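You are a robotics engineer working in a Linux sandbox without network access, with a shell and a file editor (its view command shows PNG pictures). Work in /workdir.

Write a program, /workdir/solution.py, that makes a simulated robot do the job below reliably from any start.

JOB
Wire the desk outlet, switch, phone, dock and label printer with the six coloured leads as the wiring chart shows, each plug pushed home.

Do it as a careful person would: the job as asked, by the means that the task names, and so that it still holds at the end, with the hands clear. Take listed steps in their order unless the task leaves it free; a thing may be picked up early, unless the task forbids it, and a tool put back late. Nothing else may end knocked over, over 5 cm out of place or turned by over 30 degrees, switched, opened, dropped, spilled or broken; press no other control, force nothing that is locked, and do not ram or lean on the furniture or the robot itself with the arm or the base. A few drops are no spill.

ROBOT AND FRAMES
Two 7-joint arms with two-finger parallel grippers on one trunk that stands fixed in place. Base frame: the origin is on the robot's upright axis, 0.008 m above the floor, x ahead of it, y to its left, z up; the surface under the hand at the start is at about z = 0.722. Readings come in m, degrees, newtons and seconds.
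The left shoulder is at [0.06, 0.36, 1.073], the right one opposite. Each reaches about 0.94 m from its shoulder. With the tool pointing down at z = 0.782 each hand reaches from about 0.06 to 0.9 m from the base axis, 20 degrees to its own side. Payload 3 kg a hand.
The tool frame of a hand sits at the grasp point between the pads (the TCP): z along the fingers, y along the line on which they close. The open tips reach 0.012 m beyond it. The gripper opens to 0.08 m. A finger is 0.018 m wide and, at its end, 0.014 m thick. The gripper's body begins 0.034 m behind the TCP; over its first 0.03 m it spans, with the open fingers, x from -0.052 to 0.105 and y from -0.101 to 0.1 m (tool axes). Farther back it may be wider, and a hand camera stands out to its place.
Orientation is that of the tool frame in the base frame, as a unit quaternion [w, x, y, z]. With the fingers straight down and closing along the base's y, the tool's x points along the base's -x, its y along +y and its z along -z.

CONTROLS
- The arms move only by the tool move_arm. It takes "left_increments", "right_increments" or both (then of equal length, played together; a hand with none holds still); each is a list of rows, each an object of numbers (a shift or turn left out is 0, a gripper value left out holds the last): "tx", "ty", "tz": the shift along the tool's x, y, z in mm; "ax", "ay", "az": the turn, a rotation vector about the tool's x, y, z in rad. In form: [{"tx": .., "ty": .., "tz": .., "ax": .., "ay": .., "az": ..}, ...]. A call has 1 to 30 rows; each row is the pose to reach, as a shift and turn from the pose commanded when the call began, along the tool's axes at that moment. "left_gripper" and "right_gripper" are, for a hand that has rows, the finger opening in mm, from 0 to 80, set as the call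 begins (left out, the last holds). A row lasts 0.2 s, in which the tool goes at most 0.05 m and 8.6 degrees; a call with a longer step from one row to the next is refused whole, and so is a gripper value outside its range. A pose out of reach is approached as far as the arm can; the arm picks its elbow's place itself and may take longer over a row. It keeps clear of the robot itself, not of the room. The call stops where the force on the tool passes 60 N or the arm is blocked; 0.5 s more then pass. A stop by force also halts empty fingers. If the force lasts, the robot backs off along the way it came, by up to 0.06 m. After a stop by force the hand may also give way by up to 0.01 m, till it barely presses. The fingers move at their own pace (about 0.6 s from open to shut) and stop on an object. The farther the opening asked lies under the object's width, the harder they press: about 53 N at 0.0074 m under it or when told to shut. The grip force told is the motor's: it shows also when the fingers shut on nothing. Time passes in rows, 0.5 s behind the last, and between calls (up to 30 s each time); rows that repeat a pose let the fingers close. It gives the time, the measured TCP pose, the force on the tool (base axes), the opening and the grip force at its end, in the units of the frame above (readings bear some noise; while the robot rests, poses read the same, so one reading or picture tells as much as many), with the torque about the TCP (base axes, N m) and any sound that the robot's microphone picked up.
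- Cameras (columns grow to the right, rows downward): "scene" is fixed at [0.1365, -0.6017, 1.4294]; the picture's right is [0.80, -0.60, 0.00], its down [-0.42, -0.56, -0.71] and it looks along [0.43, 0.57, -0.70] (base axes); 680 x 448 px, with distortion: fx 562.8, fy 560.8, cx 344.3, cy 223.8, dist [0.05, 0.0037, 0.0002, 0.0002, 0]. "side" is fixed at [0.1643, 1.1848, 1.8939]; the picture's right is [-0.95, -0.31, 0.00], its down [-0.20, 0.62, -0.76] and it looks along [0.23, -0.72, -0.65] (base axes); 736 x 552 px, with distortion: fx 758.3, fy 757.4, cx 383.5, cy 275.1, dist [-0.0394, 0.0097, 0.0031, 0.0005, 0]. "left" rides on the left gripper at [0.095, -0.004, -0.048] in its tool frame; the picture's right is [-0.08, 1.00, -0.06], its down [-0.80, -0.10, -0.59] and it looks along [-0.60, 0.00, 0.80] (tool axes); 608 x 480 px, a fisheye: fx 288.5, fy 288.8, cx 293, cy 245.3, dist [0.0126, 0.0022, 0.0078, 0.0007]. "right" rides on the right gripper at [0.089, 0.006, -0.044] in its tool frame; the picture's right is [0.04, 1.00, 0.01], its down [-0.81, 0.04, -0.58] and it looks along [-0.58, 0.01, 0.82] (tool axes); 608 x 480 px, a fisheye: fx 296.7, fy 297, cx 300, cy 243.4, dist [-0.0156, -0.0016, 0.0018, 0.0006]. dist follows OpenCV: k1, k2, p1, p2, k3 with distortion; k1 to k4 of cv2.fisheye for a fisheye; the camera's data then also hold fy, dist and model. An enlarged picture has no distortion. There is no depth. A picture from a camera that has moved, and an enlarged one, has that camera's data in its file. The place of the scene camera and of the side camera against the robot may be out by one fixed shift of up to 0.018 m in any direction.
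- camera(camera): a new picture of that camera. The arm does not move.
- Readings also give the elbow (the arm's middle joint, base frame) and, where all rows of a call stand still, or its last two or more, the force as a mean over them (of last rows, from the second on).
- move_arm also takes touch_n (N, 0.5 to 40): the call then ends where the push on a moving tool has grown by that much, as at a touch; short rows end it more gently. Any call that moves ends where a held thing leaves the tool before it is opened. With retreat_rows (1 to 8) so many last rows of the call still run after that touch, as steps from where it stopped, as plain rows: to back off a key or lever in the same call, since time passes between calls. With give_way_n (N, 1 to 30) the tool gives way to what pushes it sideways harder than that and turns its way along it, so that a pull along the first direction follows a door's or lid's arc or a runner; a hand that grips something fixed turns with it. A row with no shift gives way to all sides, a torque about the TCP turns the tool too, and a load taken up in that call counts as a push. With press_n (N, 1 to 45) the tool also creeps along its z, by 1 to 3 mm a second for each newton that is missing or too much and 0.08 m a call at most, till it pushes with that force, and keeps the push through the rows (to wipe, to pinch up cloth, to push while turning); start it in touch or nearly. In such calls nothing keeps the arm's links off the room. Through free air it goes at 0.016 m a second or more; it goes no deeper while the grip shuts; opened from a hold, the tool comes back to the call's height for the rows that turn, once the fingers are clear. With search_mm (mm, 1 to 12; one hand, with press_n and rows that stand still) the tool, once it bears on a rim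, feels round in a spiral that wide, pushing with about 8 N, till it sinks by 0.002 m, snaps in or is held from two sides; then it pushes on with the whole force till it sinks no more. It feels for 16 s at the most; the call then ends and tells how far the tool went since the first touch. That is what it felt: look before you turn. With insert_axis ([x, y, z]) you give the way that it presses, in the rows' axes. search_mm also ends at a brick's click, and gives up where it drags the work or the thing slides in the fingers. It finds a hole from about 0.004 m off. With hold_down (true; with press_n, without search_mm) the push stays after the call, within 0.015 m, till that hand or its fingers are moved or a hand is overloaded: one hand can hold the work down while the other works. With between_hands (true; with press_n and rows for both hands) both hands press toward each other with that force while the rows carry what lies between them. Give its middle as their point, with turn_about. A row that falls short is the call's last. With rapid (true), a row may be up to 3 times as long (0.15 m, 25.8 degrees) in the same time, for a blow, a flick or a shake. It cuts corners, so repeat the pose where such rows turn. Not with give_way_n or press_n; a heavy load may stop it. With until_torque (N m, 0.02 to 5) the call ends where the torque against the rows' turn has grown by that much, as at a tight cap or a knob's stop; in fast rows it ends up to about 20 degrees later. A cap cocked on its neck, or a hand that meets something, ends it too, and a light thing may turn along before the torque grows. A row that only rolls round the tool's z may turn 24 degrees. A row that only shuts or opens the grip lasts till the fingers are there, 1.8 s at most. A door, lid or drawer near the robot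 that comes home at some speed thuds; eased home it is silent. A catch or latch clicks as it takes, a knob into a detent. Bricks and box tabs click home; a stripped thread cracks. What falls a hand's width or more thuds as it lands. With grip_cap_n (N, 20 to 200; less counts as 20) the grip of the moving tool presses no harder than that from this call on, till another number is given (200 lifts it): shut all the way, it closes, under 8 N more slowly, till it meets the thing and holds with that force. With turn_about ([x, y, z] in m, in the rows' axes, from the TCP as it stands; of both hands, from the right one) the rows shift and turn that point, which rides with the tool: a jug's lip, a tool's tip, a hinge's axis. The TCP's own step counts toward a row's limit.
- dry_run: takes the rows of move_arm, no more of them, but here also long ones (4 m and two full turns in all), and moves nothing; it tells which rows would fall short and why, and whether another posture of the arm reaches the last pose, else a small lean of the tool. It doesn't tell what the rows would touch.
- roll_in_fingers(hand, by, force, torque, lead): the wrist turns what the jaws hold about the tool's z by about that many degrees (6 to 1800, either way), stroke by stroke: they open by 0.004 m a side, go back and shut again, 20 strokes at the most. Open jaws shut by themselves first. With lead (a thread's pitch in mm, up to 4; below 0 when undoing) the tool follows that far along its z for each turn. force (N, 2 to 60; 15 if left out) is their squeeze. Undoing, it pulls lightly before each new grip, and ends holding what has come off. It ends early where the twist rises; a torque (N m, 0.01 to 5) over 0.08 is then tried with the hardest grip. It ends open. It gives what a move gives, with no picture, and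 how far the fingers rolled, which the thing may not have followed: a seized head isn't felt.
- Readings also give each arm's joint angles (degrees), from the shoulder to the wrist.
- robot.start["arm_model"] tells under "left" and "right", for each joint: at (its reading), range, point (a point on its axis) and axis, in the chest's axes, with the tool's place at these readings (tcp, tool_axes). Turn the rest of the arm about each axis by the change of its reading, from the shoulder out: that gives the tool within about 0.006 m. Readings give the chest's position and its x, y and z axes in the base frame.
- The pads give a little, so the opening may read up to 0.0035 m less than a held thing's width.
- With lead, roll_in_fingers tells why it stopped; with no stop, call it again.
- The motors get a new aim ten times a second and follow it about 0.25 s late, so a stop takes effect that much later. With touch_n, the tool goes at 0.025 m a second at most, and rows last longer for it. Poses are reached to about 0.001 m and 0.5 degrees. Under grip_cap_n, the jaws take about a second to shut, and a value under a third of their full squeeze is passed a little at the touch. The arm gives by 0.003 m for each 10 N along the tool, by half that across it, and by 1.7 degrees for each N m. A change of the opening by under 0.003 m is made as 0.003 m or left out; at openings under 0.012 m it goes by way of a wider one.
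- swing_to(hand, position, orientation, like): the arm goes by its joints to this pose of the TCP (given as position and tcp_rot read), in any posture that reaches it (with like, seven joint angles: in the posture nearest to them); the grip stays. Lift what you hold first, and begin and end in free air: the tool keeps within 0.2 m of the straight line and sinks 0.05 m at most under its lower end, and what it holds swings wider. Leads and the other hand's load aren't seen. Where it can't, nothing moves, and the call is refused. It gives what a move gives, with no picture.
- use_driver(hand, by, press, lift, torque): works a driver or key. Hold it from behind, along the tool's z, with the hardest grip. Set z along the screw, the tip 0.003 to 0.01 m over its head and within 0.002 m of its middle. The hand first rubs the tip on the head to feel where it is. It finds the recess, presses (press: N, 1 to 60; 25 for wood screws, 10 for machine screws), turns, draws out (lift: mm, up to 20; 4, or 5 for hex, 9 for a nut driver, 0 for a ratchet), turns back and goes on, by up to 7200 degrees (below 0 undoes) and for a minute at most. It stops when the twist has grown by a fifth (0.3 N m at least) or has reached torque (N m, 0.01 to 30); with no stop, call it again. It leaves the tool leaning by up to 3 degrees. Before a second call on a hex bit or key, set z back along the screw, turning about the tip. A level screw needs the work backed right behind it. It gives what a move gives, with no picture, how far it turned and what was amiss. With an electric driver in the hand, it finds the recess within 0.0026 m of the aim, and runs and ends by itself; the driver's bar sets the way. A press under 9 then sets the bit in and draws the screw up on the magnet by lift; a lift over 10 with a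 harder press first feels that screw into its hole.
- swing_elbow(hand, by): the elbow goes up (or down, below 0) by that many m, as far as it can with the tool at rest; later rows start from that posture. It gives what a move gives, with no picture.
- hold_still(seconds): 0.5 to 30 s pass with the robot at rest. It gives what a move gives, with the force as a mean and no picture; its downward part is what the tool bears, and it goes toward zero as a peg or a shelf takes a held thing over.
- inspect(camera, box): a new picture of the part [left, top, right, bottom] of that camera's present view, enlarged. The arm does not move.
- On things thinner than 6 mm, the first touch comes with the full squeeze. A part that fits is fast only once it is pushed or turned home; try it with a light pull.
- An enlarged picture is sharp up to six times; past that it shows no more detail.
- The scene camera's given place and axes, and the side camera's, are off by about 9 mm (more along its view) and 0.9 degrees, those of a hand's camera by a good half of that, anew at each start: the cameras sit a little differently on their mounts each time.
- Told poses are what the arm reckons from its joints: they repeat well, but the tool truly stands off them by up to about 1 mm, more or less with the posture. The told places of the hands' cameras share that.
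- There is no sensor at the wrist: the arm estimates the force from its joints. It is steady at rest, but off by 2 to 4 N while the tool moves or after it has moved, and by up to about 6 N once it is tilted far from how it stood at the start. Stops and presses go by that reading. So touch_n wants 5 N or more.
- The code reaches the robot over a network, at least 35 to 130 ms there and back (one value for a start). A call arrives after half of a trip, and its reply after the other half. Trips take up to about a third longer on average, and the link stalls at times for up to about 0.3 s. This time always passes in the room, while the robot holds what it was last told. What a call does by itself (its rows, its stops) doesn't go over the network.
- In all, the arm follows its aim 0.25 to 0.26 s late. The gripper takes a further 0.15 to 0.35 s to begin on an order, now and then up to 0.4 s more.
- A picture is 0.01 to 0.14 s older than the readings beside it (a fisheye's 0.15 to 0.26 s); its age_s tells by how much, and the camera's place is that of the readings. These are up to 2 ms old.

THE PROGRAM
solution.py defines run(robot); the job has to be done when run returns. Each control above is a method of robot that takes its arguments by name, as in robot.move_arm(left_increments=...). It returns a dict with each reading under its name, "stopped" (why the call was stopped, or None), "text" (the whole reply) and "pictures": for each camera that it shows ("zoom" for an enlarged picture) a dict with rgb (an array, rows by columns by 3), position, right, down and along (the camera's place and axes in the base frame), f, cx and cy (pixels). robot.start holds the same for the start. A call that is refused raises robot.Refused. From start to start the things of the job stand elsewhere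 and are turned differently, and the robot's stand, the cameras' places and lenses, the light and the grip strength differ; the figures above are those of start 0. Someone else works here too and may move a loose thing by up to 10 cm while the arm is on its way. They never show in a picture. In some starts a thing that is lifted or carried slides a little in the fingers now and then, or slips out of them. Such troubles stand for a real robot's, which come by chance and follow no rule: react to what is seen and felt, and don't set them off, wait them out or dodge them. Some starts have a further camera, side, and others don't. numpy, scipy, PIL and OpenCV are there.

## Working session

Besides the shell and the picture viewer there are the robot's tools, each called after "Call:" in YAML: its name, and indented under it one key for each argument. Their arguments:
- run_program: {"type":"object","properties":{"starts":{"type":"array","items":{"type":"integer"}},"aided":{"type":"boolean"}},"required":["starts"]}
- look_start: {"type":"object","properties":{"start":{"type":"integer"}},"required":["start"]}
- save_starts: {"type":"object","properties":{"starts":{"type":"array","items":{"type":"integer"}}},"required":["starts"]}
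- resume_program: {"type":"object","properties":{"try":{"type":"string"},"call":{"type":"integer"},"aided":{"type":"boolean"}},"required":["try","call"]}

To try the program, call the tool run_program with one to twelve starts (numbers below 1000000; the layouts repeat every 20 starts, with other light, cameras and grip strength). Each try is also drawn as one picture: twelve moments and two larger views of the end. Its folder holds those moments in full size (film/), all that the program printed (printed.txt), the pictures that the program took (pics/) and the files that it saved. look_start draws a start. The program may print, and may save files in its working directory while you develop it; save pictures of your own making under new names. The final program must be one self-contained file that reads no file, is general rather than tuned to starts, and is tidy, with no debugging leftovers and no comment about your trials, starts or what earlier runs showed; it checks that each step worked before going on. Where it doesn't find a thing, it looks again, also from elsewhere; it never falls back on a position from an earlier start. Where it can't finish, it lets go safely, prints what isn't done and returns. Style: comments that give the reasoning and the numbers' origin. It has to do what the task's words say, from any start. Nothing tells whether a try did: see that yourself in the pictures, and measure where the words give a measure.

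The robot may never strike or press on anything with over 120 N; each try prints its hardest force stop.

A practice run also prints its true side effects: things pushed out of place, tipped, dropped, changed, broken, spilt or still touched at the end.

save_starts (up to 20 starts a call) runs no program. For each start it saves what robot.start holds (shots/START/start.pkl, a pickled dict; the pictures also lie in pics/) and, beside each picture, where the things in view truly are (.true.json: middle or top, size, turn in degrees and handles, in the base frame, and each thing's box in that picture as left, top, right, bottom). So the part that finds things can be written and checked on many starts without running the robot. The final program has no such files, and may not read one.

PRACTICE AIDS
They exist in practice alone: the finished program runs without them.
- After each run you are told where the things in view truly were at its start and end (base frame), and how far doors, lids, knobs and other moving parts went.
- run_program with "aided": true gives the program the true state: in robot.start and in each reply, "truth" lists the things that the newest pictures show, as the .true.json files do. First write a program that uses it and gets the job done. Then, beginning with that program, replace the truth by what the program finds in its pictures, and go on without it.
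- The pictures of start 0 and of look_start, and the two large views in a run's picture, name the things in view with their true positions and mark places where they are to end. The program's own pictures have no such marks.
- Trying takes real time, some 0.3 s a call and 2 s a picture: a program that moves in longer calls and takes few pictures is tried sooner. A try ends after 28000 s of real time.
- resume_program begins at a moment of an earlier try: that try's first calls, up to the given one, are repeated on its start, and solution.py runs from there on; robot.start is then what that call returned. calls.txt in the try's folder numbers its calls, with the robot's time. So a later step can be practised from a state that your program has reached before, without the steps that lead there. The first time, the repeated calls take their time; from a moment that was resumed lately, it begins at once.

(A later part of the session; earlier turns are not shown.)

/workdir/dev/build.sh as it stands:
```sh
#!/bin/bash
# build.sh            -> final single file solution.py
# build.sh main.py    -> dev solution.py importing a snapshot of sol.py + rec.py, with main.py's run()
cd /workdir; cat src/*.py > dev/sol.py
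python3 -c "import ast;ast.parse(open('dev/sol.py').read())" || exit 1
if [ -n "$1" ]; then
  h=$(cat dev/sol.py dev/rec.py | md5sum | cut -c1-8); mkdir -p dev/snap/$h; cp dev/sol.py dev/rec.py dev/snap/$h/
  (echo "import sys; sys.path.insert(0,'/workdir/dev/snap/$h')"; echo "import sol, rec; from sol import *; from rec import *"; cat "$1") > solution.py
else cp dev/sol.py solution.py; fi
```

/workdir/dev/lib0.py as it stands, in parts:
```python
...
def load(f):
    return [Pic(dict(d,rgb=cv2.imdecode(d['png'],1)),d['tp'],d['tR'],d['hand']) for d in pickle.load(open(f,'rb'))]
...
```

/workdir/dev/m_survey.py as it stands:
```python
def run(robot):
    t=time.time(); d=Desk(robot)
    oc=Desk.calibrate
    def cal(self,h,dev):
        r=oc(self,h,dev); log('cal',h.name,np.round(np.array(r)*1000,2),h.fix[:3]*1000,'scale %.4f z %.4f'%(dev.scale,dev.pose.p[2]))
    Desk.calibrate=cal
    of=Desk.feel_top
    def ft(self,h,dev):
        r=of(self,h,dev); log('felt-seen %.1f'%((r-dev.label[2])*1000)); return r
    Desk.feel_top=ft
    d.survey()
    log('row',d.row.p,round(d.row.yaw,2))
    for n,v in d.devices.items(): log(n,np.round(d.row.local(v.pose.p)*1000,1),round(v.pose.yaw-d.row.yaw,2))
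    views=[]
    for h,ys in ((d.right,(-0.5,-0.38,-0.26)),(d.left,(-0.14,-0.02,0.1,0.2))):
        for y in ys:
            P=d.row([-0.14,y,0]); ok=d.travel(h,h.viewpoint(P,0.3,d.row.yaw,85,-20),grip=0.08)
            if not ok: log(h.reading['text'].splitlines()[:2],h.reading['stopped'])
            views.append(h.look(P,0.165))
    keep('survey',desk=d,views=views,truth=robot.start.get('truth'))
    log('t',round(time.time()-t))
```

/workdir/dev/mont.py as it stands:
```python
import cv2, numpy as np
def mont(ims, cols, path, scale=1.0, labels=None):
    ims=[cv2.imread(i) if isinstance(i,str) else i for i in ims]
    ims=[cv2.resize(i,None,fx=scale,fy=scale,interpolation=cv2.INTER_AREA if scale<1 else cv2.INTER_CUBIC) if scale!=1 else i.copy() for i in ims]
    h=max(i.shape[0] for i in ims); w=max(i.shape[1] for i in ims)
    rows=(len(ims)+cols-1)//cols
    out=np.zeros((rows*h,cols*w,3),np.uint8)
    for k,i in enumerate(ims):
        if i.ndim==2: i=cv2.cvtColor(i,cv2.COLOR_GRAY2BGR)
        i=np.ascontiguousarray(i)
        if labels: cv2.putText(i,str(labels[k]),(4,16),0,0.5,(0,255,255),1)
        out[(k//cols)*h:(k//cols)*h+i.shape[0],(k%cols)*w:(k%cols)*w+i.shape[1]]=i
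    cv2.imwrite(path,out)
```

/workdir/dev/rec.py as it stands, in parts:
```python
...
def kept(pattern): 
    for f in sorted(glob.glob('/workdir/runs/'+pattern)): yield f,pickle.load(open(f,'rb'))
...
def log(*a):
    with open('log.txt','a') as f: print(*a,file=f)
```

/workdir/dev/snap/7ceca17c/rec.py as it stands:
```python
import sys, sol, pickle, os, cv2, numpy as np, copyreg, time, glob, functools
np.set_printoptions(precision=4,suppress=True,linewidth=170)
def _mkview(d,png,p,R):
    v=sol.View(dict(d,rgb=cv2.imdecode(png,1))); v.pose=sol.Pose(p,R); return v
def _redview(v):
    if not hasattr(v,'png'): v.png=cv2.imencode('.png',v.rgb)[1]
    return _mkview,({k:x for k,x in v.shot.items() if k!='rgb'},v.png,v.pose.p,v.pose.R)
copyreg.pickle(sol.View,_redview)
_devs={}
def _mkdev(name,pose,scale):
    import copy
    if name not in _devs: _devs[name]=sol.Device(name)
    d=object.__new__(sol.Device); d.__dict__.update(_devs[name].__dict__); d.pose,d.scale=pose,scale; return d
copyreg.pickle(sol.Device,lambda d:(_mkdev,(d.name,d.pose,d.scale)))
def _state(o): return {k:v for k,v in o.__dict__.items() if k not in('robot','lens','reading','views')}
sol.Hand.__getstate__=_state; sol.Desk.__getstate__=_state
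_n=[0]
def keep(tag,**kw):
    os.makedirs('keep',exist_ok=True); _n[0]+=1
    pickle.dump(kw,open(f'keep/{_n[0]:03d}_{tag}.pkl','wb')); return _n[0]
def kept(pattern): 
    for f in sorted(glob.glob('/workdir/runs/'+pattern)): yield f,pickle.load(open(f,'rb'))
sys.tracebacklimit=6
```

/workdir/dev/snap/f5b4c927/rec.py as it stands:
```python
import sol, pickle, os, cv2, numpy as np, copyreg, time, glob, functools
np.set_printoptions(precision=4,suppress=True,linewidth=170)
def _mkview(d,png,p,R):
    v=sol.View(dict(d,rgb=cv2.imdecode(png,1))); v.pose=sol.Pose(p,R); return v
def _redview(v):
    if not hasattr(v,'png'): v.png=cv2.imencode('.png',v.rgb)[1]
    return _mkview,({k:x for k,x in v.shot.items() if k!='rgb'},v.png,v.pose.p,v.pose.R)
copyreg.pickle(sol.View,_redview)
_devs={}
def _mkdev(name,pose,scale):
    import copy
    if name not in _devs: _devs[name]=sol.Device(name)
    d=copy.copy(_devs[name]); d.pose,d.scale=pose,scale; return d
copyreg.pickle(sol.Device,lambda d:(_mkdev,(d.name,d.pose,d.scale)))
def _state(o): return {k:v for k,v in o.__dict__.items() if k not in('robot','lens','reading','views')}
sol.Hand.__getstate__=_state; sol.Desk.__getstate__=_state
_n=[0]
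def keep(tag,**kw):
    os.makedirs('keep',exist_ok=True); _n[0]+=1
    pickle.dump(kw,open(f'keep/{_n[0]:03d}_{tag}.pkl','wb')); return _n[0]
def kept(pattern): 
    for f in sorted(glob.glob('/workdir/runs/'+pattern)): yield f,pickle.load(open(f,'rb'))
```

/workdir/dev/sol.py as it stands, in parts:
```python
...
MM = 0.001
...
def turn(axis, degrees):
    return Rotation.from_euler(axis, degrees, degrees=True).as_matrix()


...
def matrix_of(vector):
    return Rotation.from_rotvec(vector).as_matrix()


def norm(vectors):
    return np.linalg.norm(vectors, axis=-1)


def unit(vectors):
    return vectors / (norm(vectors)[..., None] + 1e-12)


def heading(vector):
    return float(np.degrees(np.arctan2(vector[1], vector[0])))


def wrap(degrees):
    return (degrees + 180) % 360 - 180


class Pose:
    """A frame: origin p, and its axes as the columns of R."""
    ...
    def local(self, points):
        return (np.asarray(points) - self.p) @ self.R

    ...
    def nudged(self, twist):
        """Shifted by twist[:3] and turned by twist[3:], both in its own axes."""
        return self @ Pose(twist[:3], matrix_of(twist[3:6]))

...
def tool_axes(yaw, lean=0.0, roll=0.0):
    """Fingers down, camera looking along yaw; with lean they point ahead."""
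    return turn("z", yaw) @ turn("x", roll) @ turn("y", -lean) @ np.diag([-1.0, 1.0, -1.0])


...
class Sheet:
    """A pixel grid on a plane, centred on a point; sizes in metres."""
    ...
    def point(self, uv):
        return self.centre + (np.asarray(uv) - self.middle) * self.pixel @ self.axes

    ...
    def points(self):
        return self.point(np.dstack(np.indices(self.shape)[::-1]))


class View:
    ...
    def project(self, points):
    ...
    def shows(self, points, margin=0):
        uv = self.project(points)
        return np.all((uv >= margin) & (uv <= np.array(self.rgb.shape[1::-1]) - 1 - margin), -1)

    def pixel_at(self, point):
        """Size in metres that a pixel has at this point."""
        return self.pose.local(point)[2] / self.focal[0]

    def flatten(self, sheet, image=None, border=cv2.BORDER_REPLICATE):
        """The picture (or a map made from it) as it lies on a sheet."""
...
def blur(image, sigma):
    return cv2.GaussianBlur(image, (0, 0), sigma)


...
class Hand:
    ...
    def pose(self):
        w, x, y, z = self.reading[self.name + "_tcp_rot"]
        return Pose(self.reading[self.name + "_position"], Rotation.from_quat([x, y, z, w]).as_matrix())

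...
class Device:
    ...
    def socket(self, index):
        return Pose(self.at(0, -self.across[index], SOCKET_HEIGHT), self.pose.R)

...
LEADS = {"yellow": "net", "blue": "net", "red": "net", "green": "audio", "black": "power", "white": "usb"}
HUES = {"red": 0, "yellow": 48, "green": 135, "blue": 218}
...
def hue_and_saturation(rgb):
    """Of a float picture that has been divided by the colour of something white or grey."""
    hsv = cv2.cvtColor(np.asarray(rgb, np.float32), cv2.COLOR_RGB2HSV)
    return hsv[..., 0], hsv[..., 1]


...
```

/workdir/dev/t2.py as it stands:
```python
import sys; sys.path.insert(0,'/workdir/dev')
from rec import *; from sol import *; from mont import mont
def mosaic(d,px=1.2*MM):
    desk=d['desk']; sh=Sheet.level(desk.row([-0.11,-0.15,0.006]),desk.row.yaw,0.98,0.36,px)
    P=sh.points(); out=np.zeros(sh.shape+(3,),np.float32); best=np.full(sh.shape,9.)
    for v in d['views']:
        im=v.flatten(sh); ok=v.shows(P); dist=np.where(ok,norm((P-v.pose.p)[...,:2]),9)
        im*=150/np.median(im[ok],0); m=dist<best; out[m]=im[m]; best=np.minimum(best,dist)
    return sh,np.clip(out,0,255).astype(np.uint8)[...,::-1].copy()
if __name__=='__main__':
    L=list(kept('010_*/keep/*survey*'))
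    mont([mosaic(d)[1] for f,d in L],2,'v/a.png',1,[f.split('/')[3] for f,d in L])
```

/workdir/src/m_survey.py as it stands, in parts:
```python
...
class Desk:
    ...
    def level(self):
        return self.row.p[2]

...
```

View /workdir/v/a.png

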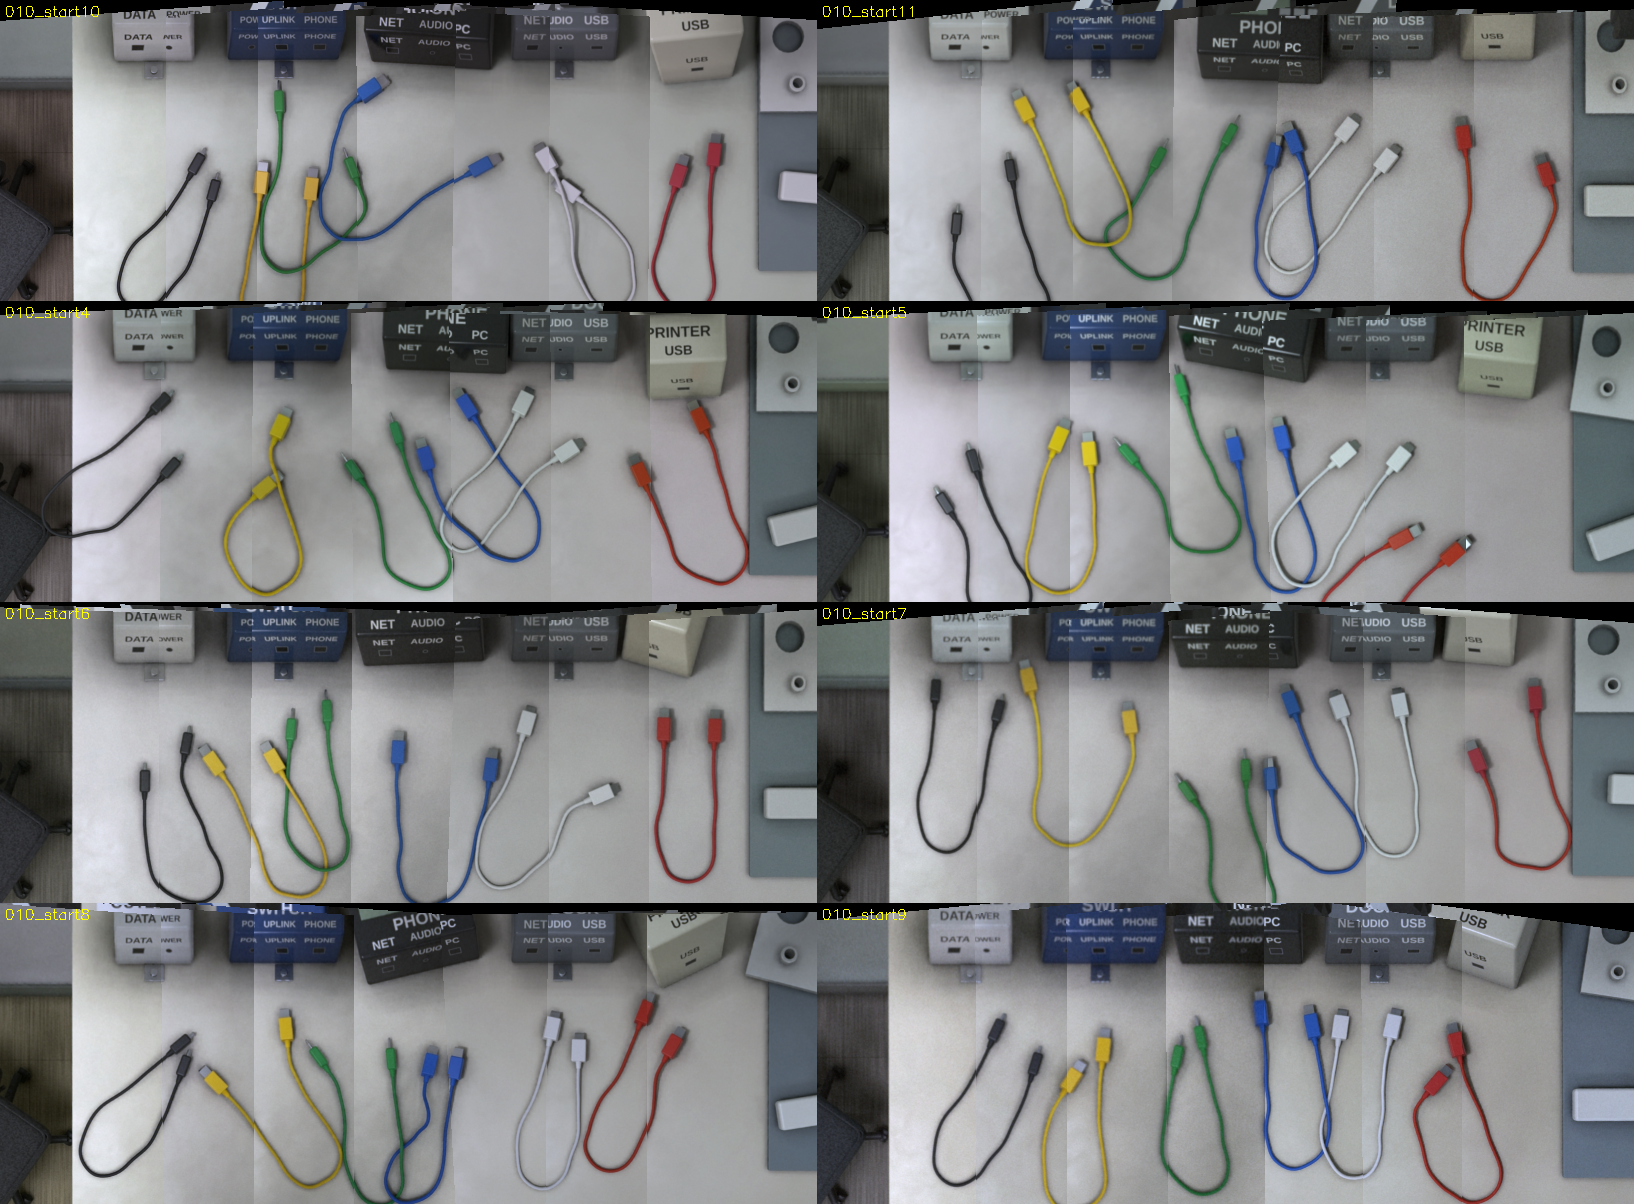

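```bash
cd /workdir
cat > src/d_plugs.py <<'E'


# ------------------------------------------------------------------ the plugs

# In mm at scale 1, from calibrated close views: width, height and corner radius of the body, and
# length, width, height and corner radius of the nose. A plug's frame lies in the middle of its
# body, x toward the nose and z up.
Shape = namedtuple("Shape", "width height corner nose nose_width nose_height nose_corner")
SHAPES = {"net": Shape(15.4, 13.4, 1.3, 12.5, 11.7, 8.1, 0.1), "usb": Shape(17.0, 10.0, 1.3, 9.0, 12.0, 4.5, 0.1),
          "power": Shape(12.4, 11.6, 3.0, 9.0, 5.5, 5.5, 2.7), "audio": Shape(11.4, 10.4, 3.0, 13.3, 3.5, 3.5, 1.7)}
BODY, BOOT, BOOT_WIDTH, CORD = 26.6, 8.6, 6.2, 4.0


def ramp(values, zero, one):
    return np.clip((values - zero) / (one - zero), 0, 1)


@lru_cache(maxsize=8)
def likeness(view, pixel):
    """For each lead's colour, a map from 0 to 1 of how much a picture looks like it."""
    rgb = blur(view.rgb.astype(np.float32), 0.8) + 4
    light = rgb.mean(2)
    # Most of any picture is desk or hand, both grey: the median tint is the camera's cast.
    rgb /= np.median((rgb / light[..., None])[::4, ::4].reshape(-1, 3), 0)
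    hue, saturation = hue_and_saturation(rgb)
    vivid = ramp(saturation, 0.22, 0.45)
    maps = {colour: vivid * ramp(abs(wrap(hue - middle)), 36, 24) for colour, middle in HUES.items()}
    # Black and white are judged against the desk round about, as the arms cast wide shadows.
    small = cv2.resize(light, None, fx=pixel / (2 * MM), fy=pixel / (2 * MM), interpolation=cv2.INTER_AREA)
    desk = cv2.resize(cv2.medianBlur(np.clip(small, 0, 255).astype(np.uint8), 23).astype(np.float32), light.shape[::-1])
    maps["black"] = (1 - vivid) * ramp(light / desk, 0.7, 0.5)
    maps["white"] = (1 - vivid) * ramp(light / desk, 1.02, 1.12)
    return maps


def likeness_at(view, point):
    return likeness(view, 2 ** (round(2 * np.log2(view.pixel_at(point))) / 2))


def plug_kernels(shape, pixel):
    """Filters for a plug seen from above, by heading: body and boot alike, their flanks and the nose not."""
    reach = int(34 / pixel)
    v, u = np.mgrid[-reach:reach + 1, -reach:reach + 1] * pixel
    for angle in range(-180, 180, 6):
        x, y = np.tensordot(turn("z", -angle)[:2, :2], [-v, -u], 1)
        side, behind = abs(y) - shape.width / 2, -x - BODY / 2
        zones = ((1.0, (abs(x) < BODY / 2 - 1) & (side < -1)),
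                 (0.5, (behind > 0) & (behind < BOOT + 5) & (abs(y) < CORD / 2)),
                 (-0.6, (abs(x) < BODY / 2) & (side > 2) & (side < 6)),
                 (-0.5, (behind > 3) & (behind < BOOT + 5) & (abs(y) > 4.5) & (abs(y) < 9)),
                 (-0.6, (x > BODY / 2 + 2) & (x < BODY / 2 + 9) & (abs(y) < 3)))
        yield angle, sum(weight * zone / zone.sum() for weight, zone in zones).astype(np.float32) / 1.5


def spot_plugs(view, sheet, colour, scale):
    """Likely plugs of a colour on a level sheet, as (score, pose), the best first."""
    seen = view.flatten(sheet, likeness_at(view, sheet.centre)[colour], cv2.BORDER_CONSTANT)
    angles, kernels = zip(*plug_kernels(SHAPES[LEADS[colour]], sheet.pixel / MM / scale))
    scores = np.array([cv2.filter2D(seen, -1, kernel) for kernel in kernels])
    best = scores.max(0) * view.shows(sheet.points(), 20 * MM / view.pixel_at(sheet.centre))
    peaks = (best > 0.42) & (best == cv2.dilate(best, np.ones((int(19 * MM / sheet.pixel),) * 2)))
    found = [(best[v, u], Pose(sheet.point((u, v)), turn("z", heading(-sheet.axes[1]) + angles[scores[:, v, u].argmax()])))
             for v, u in zip(*np.nonzero(peaks))]
    return sorted(found, key=lambda plug: -plug[0])
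E
dev/build.sh dev/m_survey.py
cat > dev/t3.py <<'E'
import sys; sys.path.insert(0,'/workdir/dev')
from rec import *; from sol import *; from mont import mont
from t2 import mosaic
ims=[]
for f,d in list(kept('009_*/keep/*survey*'))+list(kept('010_*/keep/*survey*')):
    desk=d['desk']; out=[]
    for c in LEADS:
        cands=[]
        for v,y in zip(d['views'],(-0.5,-0.38,-0.26,-0.14,-0.02,0.1,0.2)):
            sh=Sheet.level(desk.row([-0.14,y,0.007]),desk.row.yaw,0.26,0.34,1.25*MM)
            cands+=[(s,p) for s,p in spot_plugs(v,sh,c,desk.scale) if abs(desk.row.local(p.p)[1]-y)<0.09 and desk.row.local(p.p)[0]<-0.015]
        cands.sort(key=lambda a:-a[0]); keepc=[]
        for s,p in cands:
            if all(norm(p.p-q.p)>0.011 for _,q in keepc): keepc.append((s,p))
        tr=[t for t in (d['truth'] or []) if t['name']==c+' plug']
        def err(p):
            if not tr: return ''
            t=min(tr,key=lambda t:norm(np.array(t['middle'])-p.p)); e=norm(np.array(t['middle'])-p.p)*1000
            return '' if e<4 else '!'
        out.append(c[:3]+' '+','.join('%.2f%s'%(s,err(p)) for s,p in keepc[:3]))
    print(f.split('/')[3][4:],' | '.join(out))
E
python3 -c "
import pickle,json,glob
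print(open(glob.glob('/workdir/shots/4/pics/*scene.true.json')[0]).read()[:500])"; time python3 dev/t3.py 2>&1 | tail -14
```

```text
{"time_s": 0.0, "things": [{"name": "yellow lead", "centre": [0.417, 0.117, 0.728], "corners": [[0.348, 0.126, 0.725], [0.373, 0.076, 0.725], [0.528, 0.118, 0.732], [0.528, 0.118, 0.732]], "top_z": 0.735, "box": [109, 241, 217, 279]}, {"name": "yellow plug", "centre": [0.475, 0.122, 0.729], "size": [0.016, 0.014, 0.048], "yaw": -135.0, "tilt": 90, "foot_top_z": [0.722, 0.736], "box": [173, 245, 204, 256]}, {"name": "yellow plug", "centre": [0.549, 0.11, 0.73], "size": [0.016, 0.014, 0.048], "yaw
Traceback (most recent call last):
  File "/workdir/dev/t3.py", line 18, in err
    t=min(tr,key=lambda t:norm(np.array(t['middle'])-p.p)); e=norm(np.array(t['middle'])-p.p)*1000
  File "/workdir/dev/t3.py", line 18, in <lambda>
    t=min(tr,key=lambda t:norm(np.array(t['middle'])-p.p)); e=norm(np.array(t['middle'])-p.p)*1000
                                        ~^^^^^^^^^^
KeyError: 'middle'
real	0m2.754s
user	0m2.775s
sys	0m0.139s
```

```bash
cd /workdir && sed -i "s/t\['middle'\]/t['centre']/g" dev/t3.py && time python3 dev/t3.py 2>&1 | tail -14
```

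```text
start0 yel 0.99,0.98,0.55! | blu 0.99,0.98,0.51! | red 0.98,0.98,0.64! | gre 0.98,0.97,0.52! | bla 0.94,0.78!,0.73 | whi 0.95,0.93,0.78
start1 yel 1.00,0.98,0.66! | blu 0.99,0.98,0.56! | red 0.99,0.98,0.57! | gre 0.99,0.98,0.60! | bla 0.98,0.76,0.70! | whi 0.98,0.96,0.82
start2 yel 0.99,0.98,0.56! | blu 0.99,0.99,0.59! | red 0.99,0.97!,0.54! | gre 0.97!,0.97!,0.55! | bla 0.97!,0.95!,0.67! | whi 0.94,0.94,0.81
start3 yel 0.99,0.99,0.75! | blu 0.98,0.98,0.53! | red 0.98,0.98,0.50! | gre 0.97!,0.96,0.53! | bla 0.99,0.98,0.82! | whi 0.95,0.93,0.76
start10 yel 0.99,0.99,0.61! | blu 0.98,0.97,0.55! | red 0.99,0.98,0.55! | gre 0.96,0.94,0.57! | bla 0.95,0.91,0.64! | whi 0.94,0.75,0.67
start11 yel 0.98,0.96,0.58! | blu 0.99,0.98,0.54! | red 0.99,0.99,0.54! | gre 0.96,0.95,0.52! | bla 0.95,0.92,0.72! | whi 0.94,0.93,0.75
start4 yel 0.98,0.79,0.58! | blu 0.99,0.98,0.54! | red 0.99,0.98,0.54! | gre 0.97,0.96,0.57! | bla 0.98,0.97,0.65! | whi 0.94,0.81,0.73
start5 yel 0.99,0.98,0.57! | blu 0.99,0.99,0.52! | red 0.98,0.97,0.58! | gre 0.97,0.97,0.54! | bla 0.98,0.86,0.68! | whi 0.96,0.94,0.78
start6 yel 0.99,0.98,0.55! | blu 0.98,0.98,0.59! | red 0.99,0.98,0.51! | gre 0.98,0.96,0.57! | bla 0.95,0.94,0.75! | whi 0.93,0.87,0.76
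start7 yel 0.98,0.97,0.56! | blu 0.99,0.97,0.52! | red 0.99,0.98,0.53! | gre 0.96,0.95,0.70! | bla 0.98,0.97,0.77! | whi 0.95,0.95,0.73
start8 yel 0.99,0.98,0.57! | blu 0.99,0.99,0.55! | red 0.99,0.96,0.52! | gre 0.97,0.96,0.57! | bla 0.97,0.94,0.59! | whi 0.93,0.89,0.87
start9 yel 0.99,0.99,0.67! | blu 0.98,0.97,0.55! | red 0.99,0.98,0.55! | gre 0.97,0.96,0.52! | bla 0.97,0.95,0.65! | whi 0.93,0.91,0.77
real	1m39.093s
user	1m37.575s
sys	0m0.303s
```

```bash
cd /workdir && cat > dev/t4.py <<'E'
import sys; sys.path.insert(0,'/workdir/dev')
from rec import *; from sol import *; from mont import mont
ims=[];ims2=[]
Y=(-0.5,-0.38,-0.26,-0.14,-0.02,0.1,0.2)
for run,k,c in (('009_start0',6,'black'),('009_start1',6,'black'),('010_start8',1,'white'),('010_start4',2,'white'),('010_start8',0,'white')):
    f,d=next(kept(run+'/keep/*survey*')); desk=d['desk']; v=d['views'][k]
    sh=Sheet.level(desk.row([-0.14,Y[k],0.007]),desk.row.yaw,0.26,0.34,1.25*MM)
    im=v.rgb[...,::-1].copy()
    for s,p in spot_plugs(v,sh,c,desk.scale)[:5]:
        a,b=v.project(p([[0,0,0],[0.02,0,0]])).astype(int); cv2.arrowedLine(im,a,b,(0,0,255),2); cv2.putText(im,'%.2f'%s,a+10,0,0.8,(0,255,255),2)
    ims.append(im); ims2.append((likeness_at(v,sh.centre)[c]*255).astype(np.uint8))
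mont(ims+ims2,5,'v/a.png',0.55)
E
python3 dev/t4.py 2>&1 | tail
```

```text
(no output)
```

View /workdir/v/a.png

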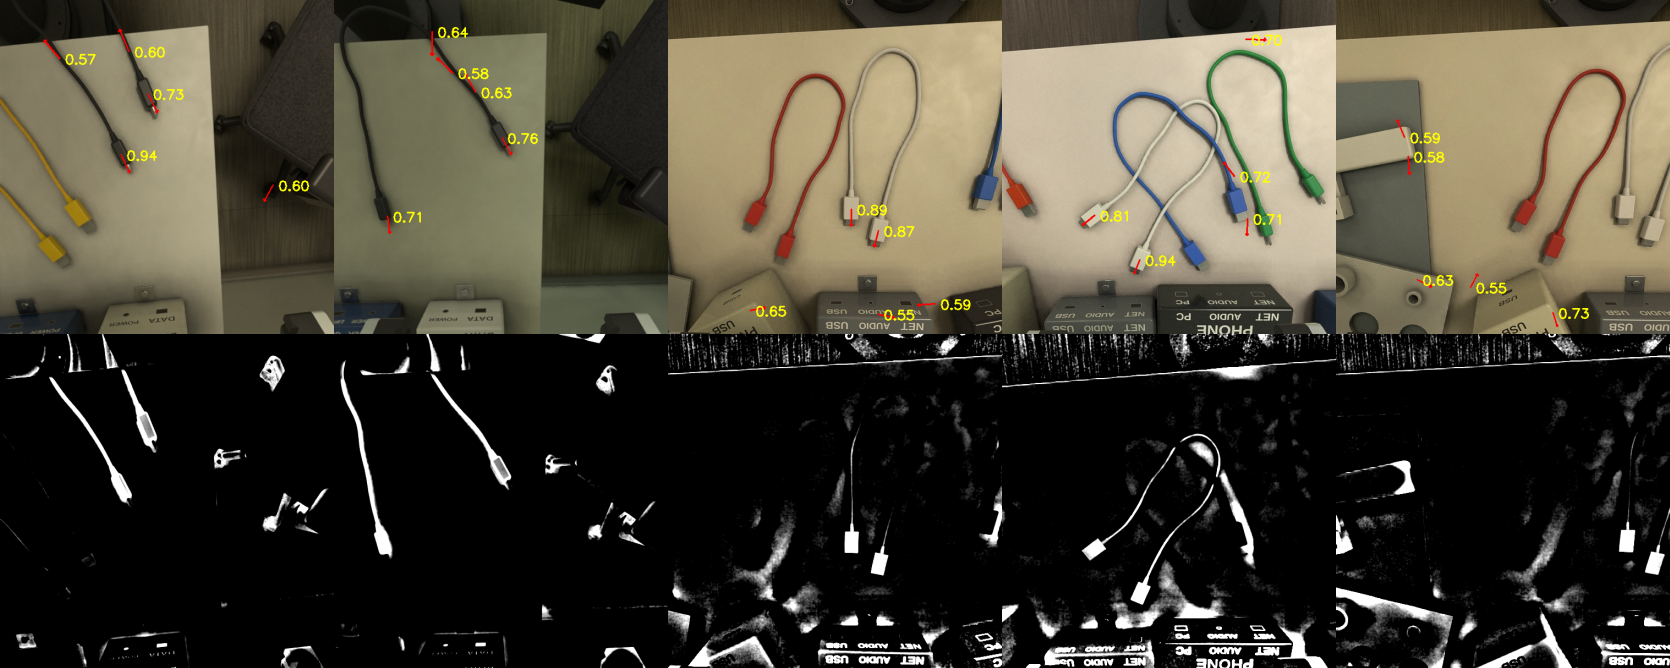

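```bash
cd /workdir && python3 - <<'E'
p='src/d_plugs.py'; s=open(p).read()
s=s.replace('''    maps["black"] = (1 - vivid) * ramp(light / desk, 0.7, 0.5)
    maps["white"] = (1 - vivid) * ramp(light / desk, 1.02, 1.12)
''','''    maps["black"] = (1 - vivid) * ramp(light / desk, 0.7, 0.5)
    maps["white"] = (1 - vivid) * ramp(light / desk, 1.02, 1.12)
''')
s+='''

class Outline:
    """Points on a plug's edges that can form its outline, as its parts are boxes with round edges."""

    def __init__(self, shape, scale):
        self.half = np.array([BODY, shape.width, shape.height]) / 2 * scale * MM
        samples = []
        for middle, size, radius, metal in ((0, (BODY, shape.width, shape.height), shape.corner, 0),
                                            ((BODY + shape.nose) / 2, shape[3:6], shape.nose_corner, 1)):
            for axis, signs in itertools.product(range(3), itertools.product((-1, 1), repeat=2)):
                along, corner = np.eye(3)[axis], np.insert(signs, axis, 0)
                length = size[axis] - 2 * radius
                count = int(np.ceil(length / 3.2))
                for t in ((np.arange(count) + 0.5) / count - 0.5) * length:
                    point = corner * (np.array(size) / 2 - radius) + along * t + [middle, 0, 0]
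                    # The boot and the body cover the edges where they join; flat noses taper by 1 mm a side.
                    if corner[0] < 0 and (metal or axis == 1 and abs(t) < 3):
                        continue
                    if metal and corner[0] > 0 and radius < 1:
                        point[1:] -= corner[1:]
                    samples.append([*point, *along, *corner, radius, (length + radius) / count, metal])
        for t, side in itertools.product((0.2, 0.5, 0.8), (-1, 1)):
            samples.append([-BODY / 2 - t * BOOT, 0, 0, side, 0, 0, 0, 0, 0, 3.65 - 1.05 * t, BOOT / 3, 0])
        table = np.array(samples, np.float32)
        self.points, self.along, self.corner = table[:, :3] * scale * MM, table[:, 3:6], table[:, 6:9]
        self.radius, self.weight, self.metal = table[:, 9:10] * scale * MM, table[:, 10], table[:, 11] > 0
        self.on_body = abs(self.points[:, 0]) < self.half[0]

    def seen_from(self, eyes):
        """Outline points, their outward normals and weights, for camera places in the plug's frame."""
        sight = unit(self.points - eyes[:, None])
        across = np.cross(self.along, sight)
        normals = unit(across) * np.where((across * self.corner).sum(2, keepdims=True) < 0, -1, 1)
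        points = self.points + self.radius * normals
        middle, span = -points / (sight + 1e-9), self.half / abs(sight + 1e-9)
        over_body = (middle - span).max(2) < (middle + span).min(2)
        shows = (normals * self.corner >= 0).all(2) & (self.on_body | ~over_body)
        return points, normals, self.weight * norm(across) * shows


outline_of = lru_cache(maxsize=None)(Outline)


def fit_plug(views, colour, scale, guess, spread, floor=-np.inf, finest=0.6 * MM):
    """The pose whose outline lies best on the edges in the views, and how well, from 0 to 1.

    A cloud of poses round the guess (spread: mm and degrees along its axes) is drawn again and
    again round its best members, while the edges are sought in an ever narrower band."""
    outline, dice = outline_of(SHAPES[LEADS[colour]], scale), np.random.default_rng(0)
    spread = np.r_[np.array(spread[:3]) * MM, np.radians(spread[3:])]
    layers = [np.dstack([np.log(view.rgb.astype(np.float32) + 12), likeness_at(view, guess.p)[colour]]) for view in views]
    # White differs so little from the desk that mostly its edges have to tell.
    by_colour = 0.25 if colour == "white" else 0.5

    def rate(twists, images, band):
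        axes = guess.R @ matrix_of(twists[:, 3:])
        places, scores = guess(twists[:, :3]), 0
        for view, image in zip(views, images):
            points, normals, weights = outline.seen_from(np.einsum("kab,ka->kb", axes, view.pose.p - places))
            inner, outer = (cv2.remap(image, view.project((points + side * band * normals) @ axes.transpose(0, 2, 1)
                                                          + places[:, None]).astype(np.float32),
                                      None, cv2.INTER_LINEAR, borderMode=cv2.BORDER_REPLICATE) for side in (-1, 1))
            step = norm((inner - outer)[..., :3])
            alike = np.where(outline.metal, 1 - inner[..., 3], inner[..., 3] * (1 - 0.7 * outer[..., 3]))
            evidence = (1 - by_colour) * step / (step + 0.1) + by_colour * alike
            scores += (evidence * weights).sum(1) / weights.sum(1) / len(views)
        sunk = floor - (places[:, 2] - abs(axes[:, 2]) @ outline.half)
        return scores - 0.03 * np.maximum(sunk / MM - 1.5, 0) - 0.002 * norm(twists / spread) ** 2

    middle, root = np.zeros(6), np.diag(spread)
    for band in np.geomspace(2.5 * MM, finest, 4):
        images = [blur(layer, max(0.5 * band / view.pixel_at(guess.p), 0.5)) for layer, view in zip(layers, views)]
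        for _ in range(4):
            twists = middle + dice.standard_normal((250, 6)) @ root.T
            best = twists[np.argsort(rate(twists, images, band))[-25:]]
            root = np.linalg.cholesky(0.7 * (best - middle).T @ (best - middle) / len(best) + 0.3 * root @ root.T)
            middle = best.mean(0)
    return float(rate(middle[None], images, finest)[0]), guess.nudged(middle)
'''
open(p,'w').write(s)
E
cat >> dev/rec.py <<'E'
def ypr(p,frame=None):
    R=p.R if frame is None else frame.R.T@p.R
    return np.round(sol.Rotation.from_matrix(R).as_euler('ZYX',degrees=True),1)
def draw_fit(v,colour,scale,pose,crop=0.035,size=240,label=''):
    o=sol.outline_of(sol.SHAPES[sol.LEADS[colour]],scale); P,N,W=o.seen_from(pose.local(v.pose.p)[None])
    c=v.project(pose.p); k=size/2/(crop/v.pixel_at(pose.p))
    M=np.array([[-k,0,size/2+k*c[0]],[0,-k,size/2+k*c[1]]])
    im=cv2.warpAffine(v.rgb[...,::-1].copy(),M,(size,size),flags=cv2.INTER_LINEAR)
    im=np.clip(im*(200/max(np.percentile(im,98),1)),0,255).astype(np.uint8)
    for u in v.project(pose(P[0][W[0]>0])): cv2.circle(im,np.rint((M@np.r_[u,1])*16).astype(int),14,(255,0,255),-1,cv2.LINE_AA,4)
    cv2.putText(im,label,(2,12),0,0.42,(0,255,255),1)
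    return im
E
dev/build.sh dev/m_survey.py
cat > dev/t4.py <<'E'
import sys; sys.path.insert(0,'/workdir/dev')
from rec import *; from sol import *; from mont import mont
ims=[]
Y=(-0.5,-0.38,-0.26,-0.14,-0.02,0.1,0.2)
for run,k,c in (('009_start1',6,'black'),('010_start8',1,'white'),('010_start4',2,'white'),('010_start10',1,'white'),('010_start11',3,'blue'),('010_start4',4,'yellow'),('010_start7',4,'green')):
    f,d=next(kept(run+'/keep/*survey*')); desk=d['desk']; v=d['views'][k]
    sh=Sheet.level(desk.row([-0.14,Y[k],0.007]),desk.row.yaw,0.26,0.34,1.25*MM)
    for s,p in spot_plugs(v,sh,c,desk.scale)[:4]:
        vs=[w for w in (d['views'][:3] if k<3 else d['views'][3:]) if w.shows(p.p,40)]
        t=time.time(); q,pose=fit_plug(vs,c,desk.scale,p,(3,3,4,20,8,10),desk.level); t=time.time()-t
        ims.append(draw_fit(v,c,desk.scale,pose,size=200,label='%.2f %.2f n%d z%.0f %s'%(s,q,len(vs),(pose.p[2]-desk.level)*1000,ypr(pose)[1:].astype(int))))
print(t)
mont(ims,8,'v/a.png')
E
python3 dev/t4.py 2>&1 | tail
```

```text
0.22005224227905273
```

View /workdir/v/a.png

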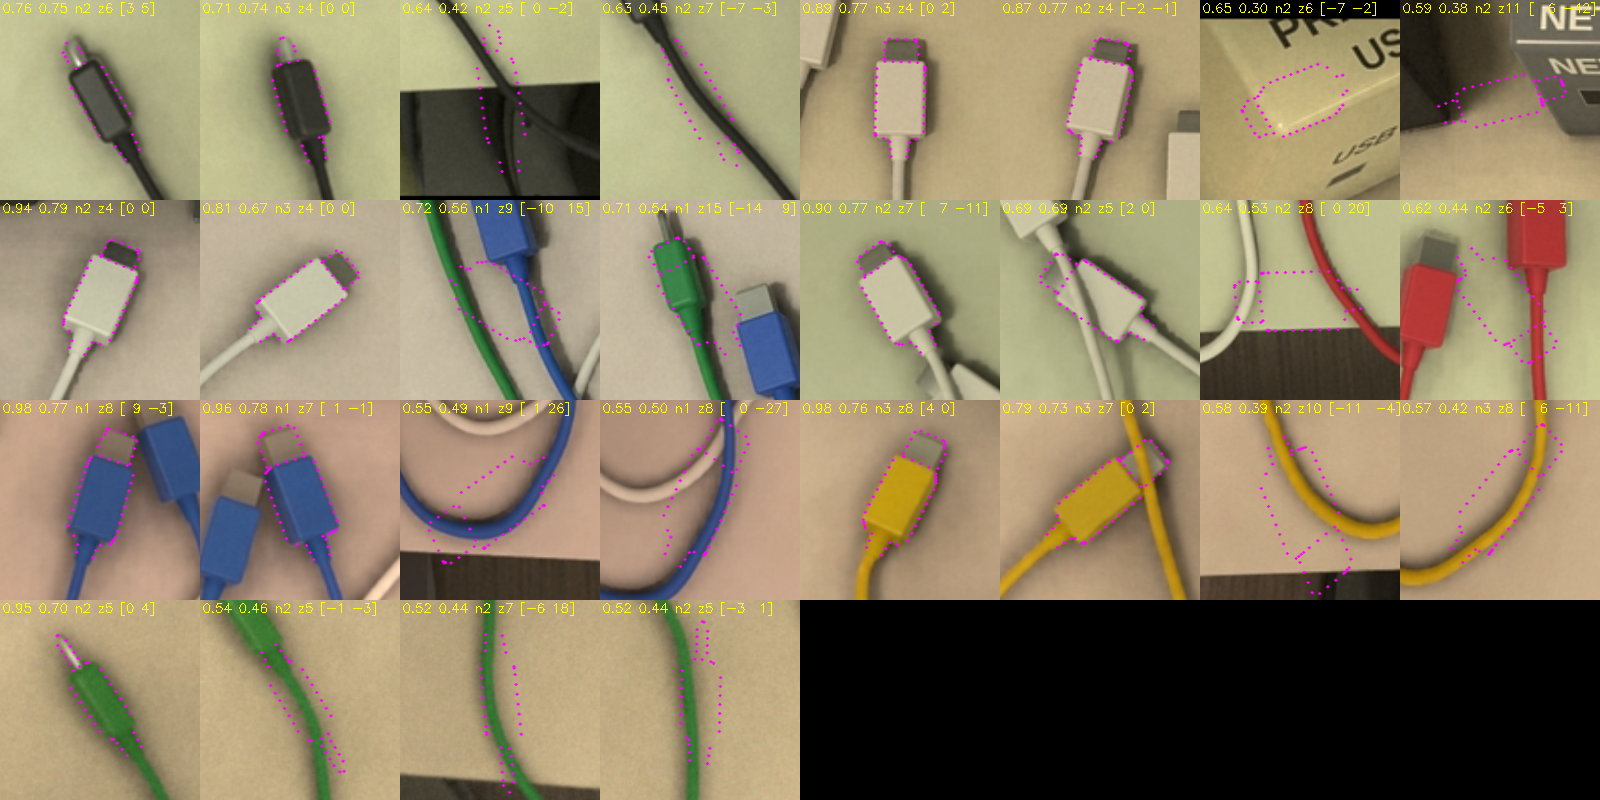

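```bash
cd /workdir && cat > dev/t4.py <<'E'
import sys; sys.path.insert(0,'/workdir/dev')
from rec import *; from sol import *; from mont import mont
def stretch(h,pose):
    d=pose.local(h.shoulder)-[0,0,-0.21]; return np.hypot(d[2],np.hypot(*d[:2])-0.088)
for f,d in list(kept('009_*/keep/*survey*'))+list(kept('010_*/keep/*survey*')):
    desk=d['desk']
    print(f.split('/')[3][4:],desk.row.p[:2].round(2),round(desk.row.yaw),[min((int(100*stretch(h,Pose(v.socket(i)([-0.017,0,0.007]),tool_axes(desk.row.yaw,10)))),h.name[0]) for h in desk.hands) for v in desk.devices.values() for i in (0,len(v.across)-1)].__repr__().replace("'",'').replace(', ','').replace('(','').replace(')',' '))
E
python3 dev/t4.py 2>&1 | tail -14; python3 - <<'E'
import sys; sys.path.insert(0,'/workdir/dev')
import pickle,cv2
from mont import mont
Q=pickle.load(open('/workdir/runs/006_start0/pics.pkl','rb'))+pickle.load(open('/workdir/runs/007_start0/pics.pkl','rb'))[:2]+pickle.load(open('/workdir/runs/007_start0/pics.pkl','rb'))[18:]
mont([cv2.imdecode(d['png'],1)[::-1,::-1,::-1] for d in Q[:10]+Q[15:]],7,'/workdir/v/a.png',0.4)
E
```

```text
start0 [0.65 0.07] -10 [50l 50l 52l 54l 51r 47r 44r 40r 38r 38r ]
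start1 [0.56 0.25] 13 [34l 35l 37l 41l 47l 53l 52r 50r 46r 46r ]
start2 [0.78 0.12] -7 [60l 60l 61l 63l 64r 59r 58r 55r 51r 51r ]
start3 [0.72 0.01] -11 [58l 58l 60l 60r 55r 50r 48r 46r 43r 43r ]
start10 [0.76 0.1 ] -3 [58l 58l 60l 63l 64r 59r 57r 55r 52r 52r ]
start11 [0.68 0.11] -1 [50l 51l 53l 56l 55r 51r 51r 49r 48r 48r ]
start4 [0.63 0.11] 5 [43l 44l 48l 52l 53r 49r 49r 48r 44r 44r ]
start5 [0.58 0.3 ] 10 [38l 38l 39l 41l 45l 49l 55l 53r 47r 47r ]
start6 [0.72 0.23] 1 [53l 53l 54l 56l 58l 62l 60r 58r 55r 55r ]
start7 [0.76 0.07] -7 [60l 60l 62l 64l 62r 58r 55r 53r 52r 52r ]
start8 [0.77 0.16] 3 [57l 57l 59l 62l 64l 65r 62r 61r 59r 59r ]
start9 [0.6  0.23] 3 [40l 40l 42l 44l 48l 53l 50r 47r 43r 43r ]
```

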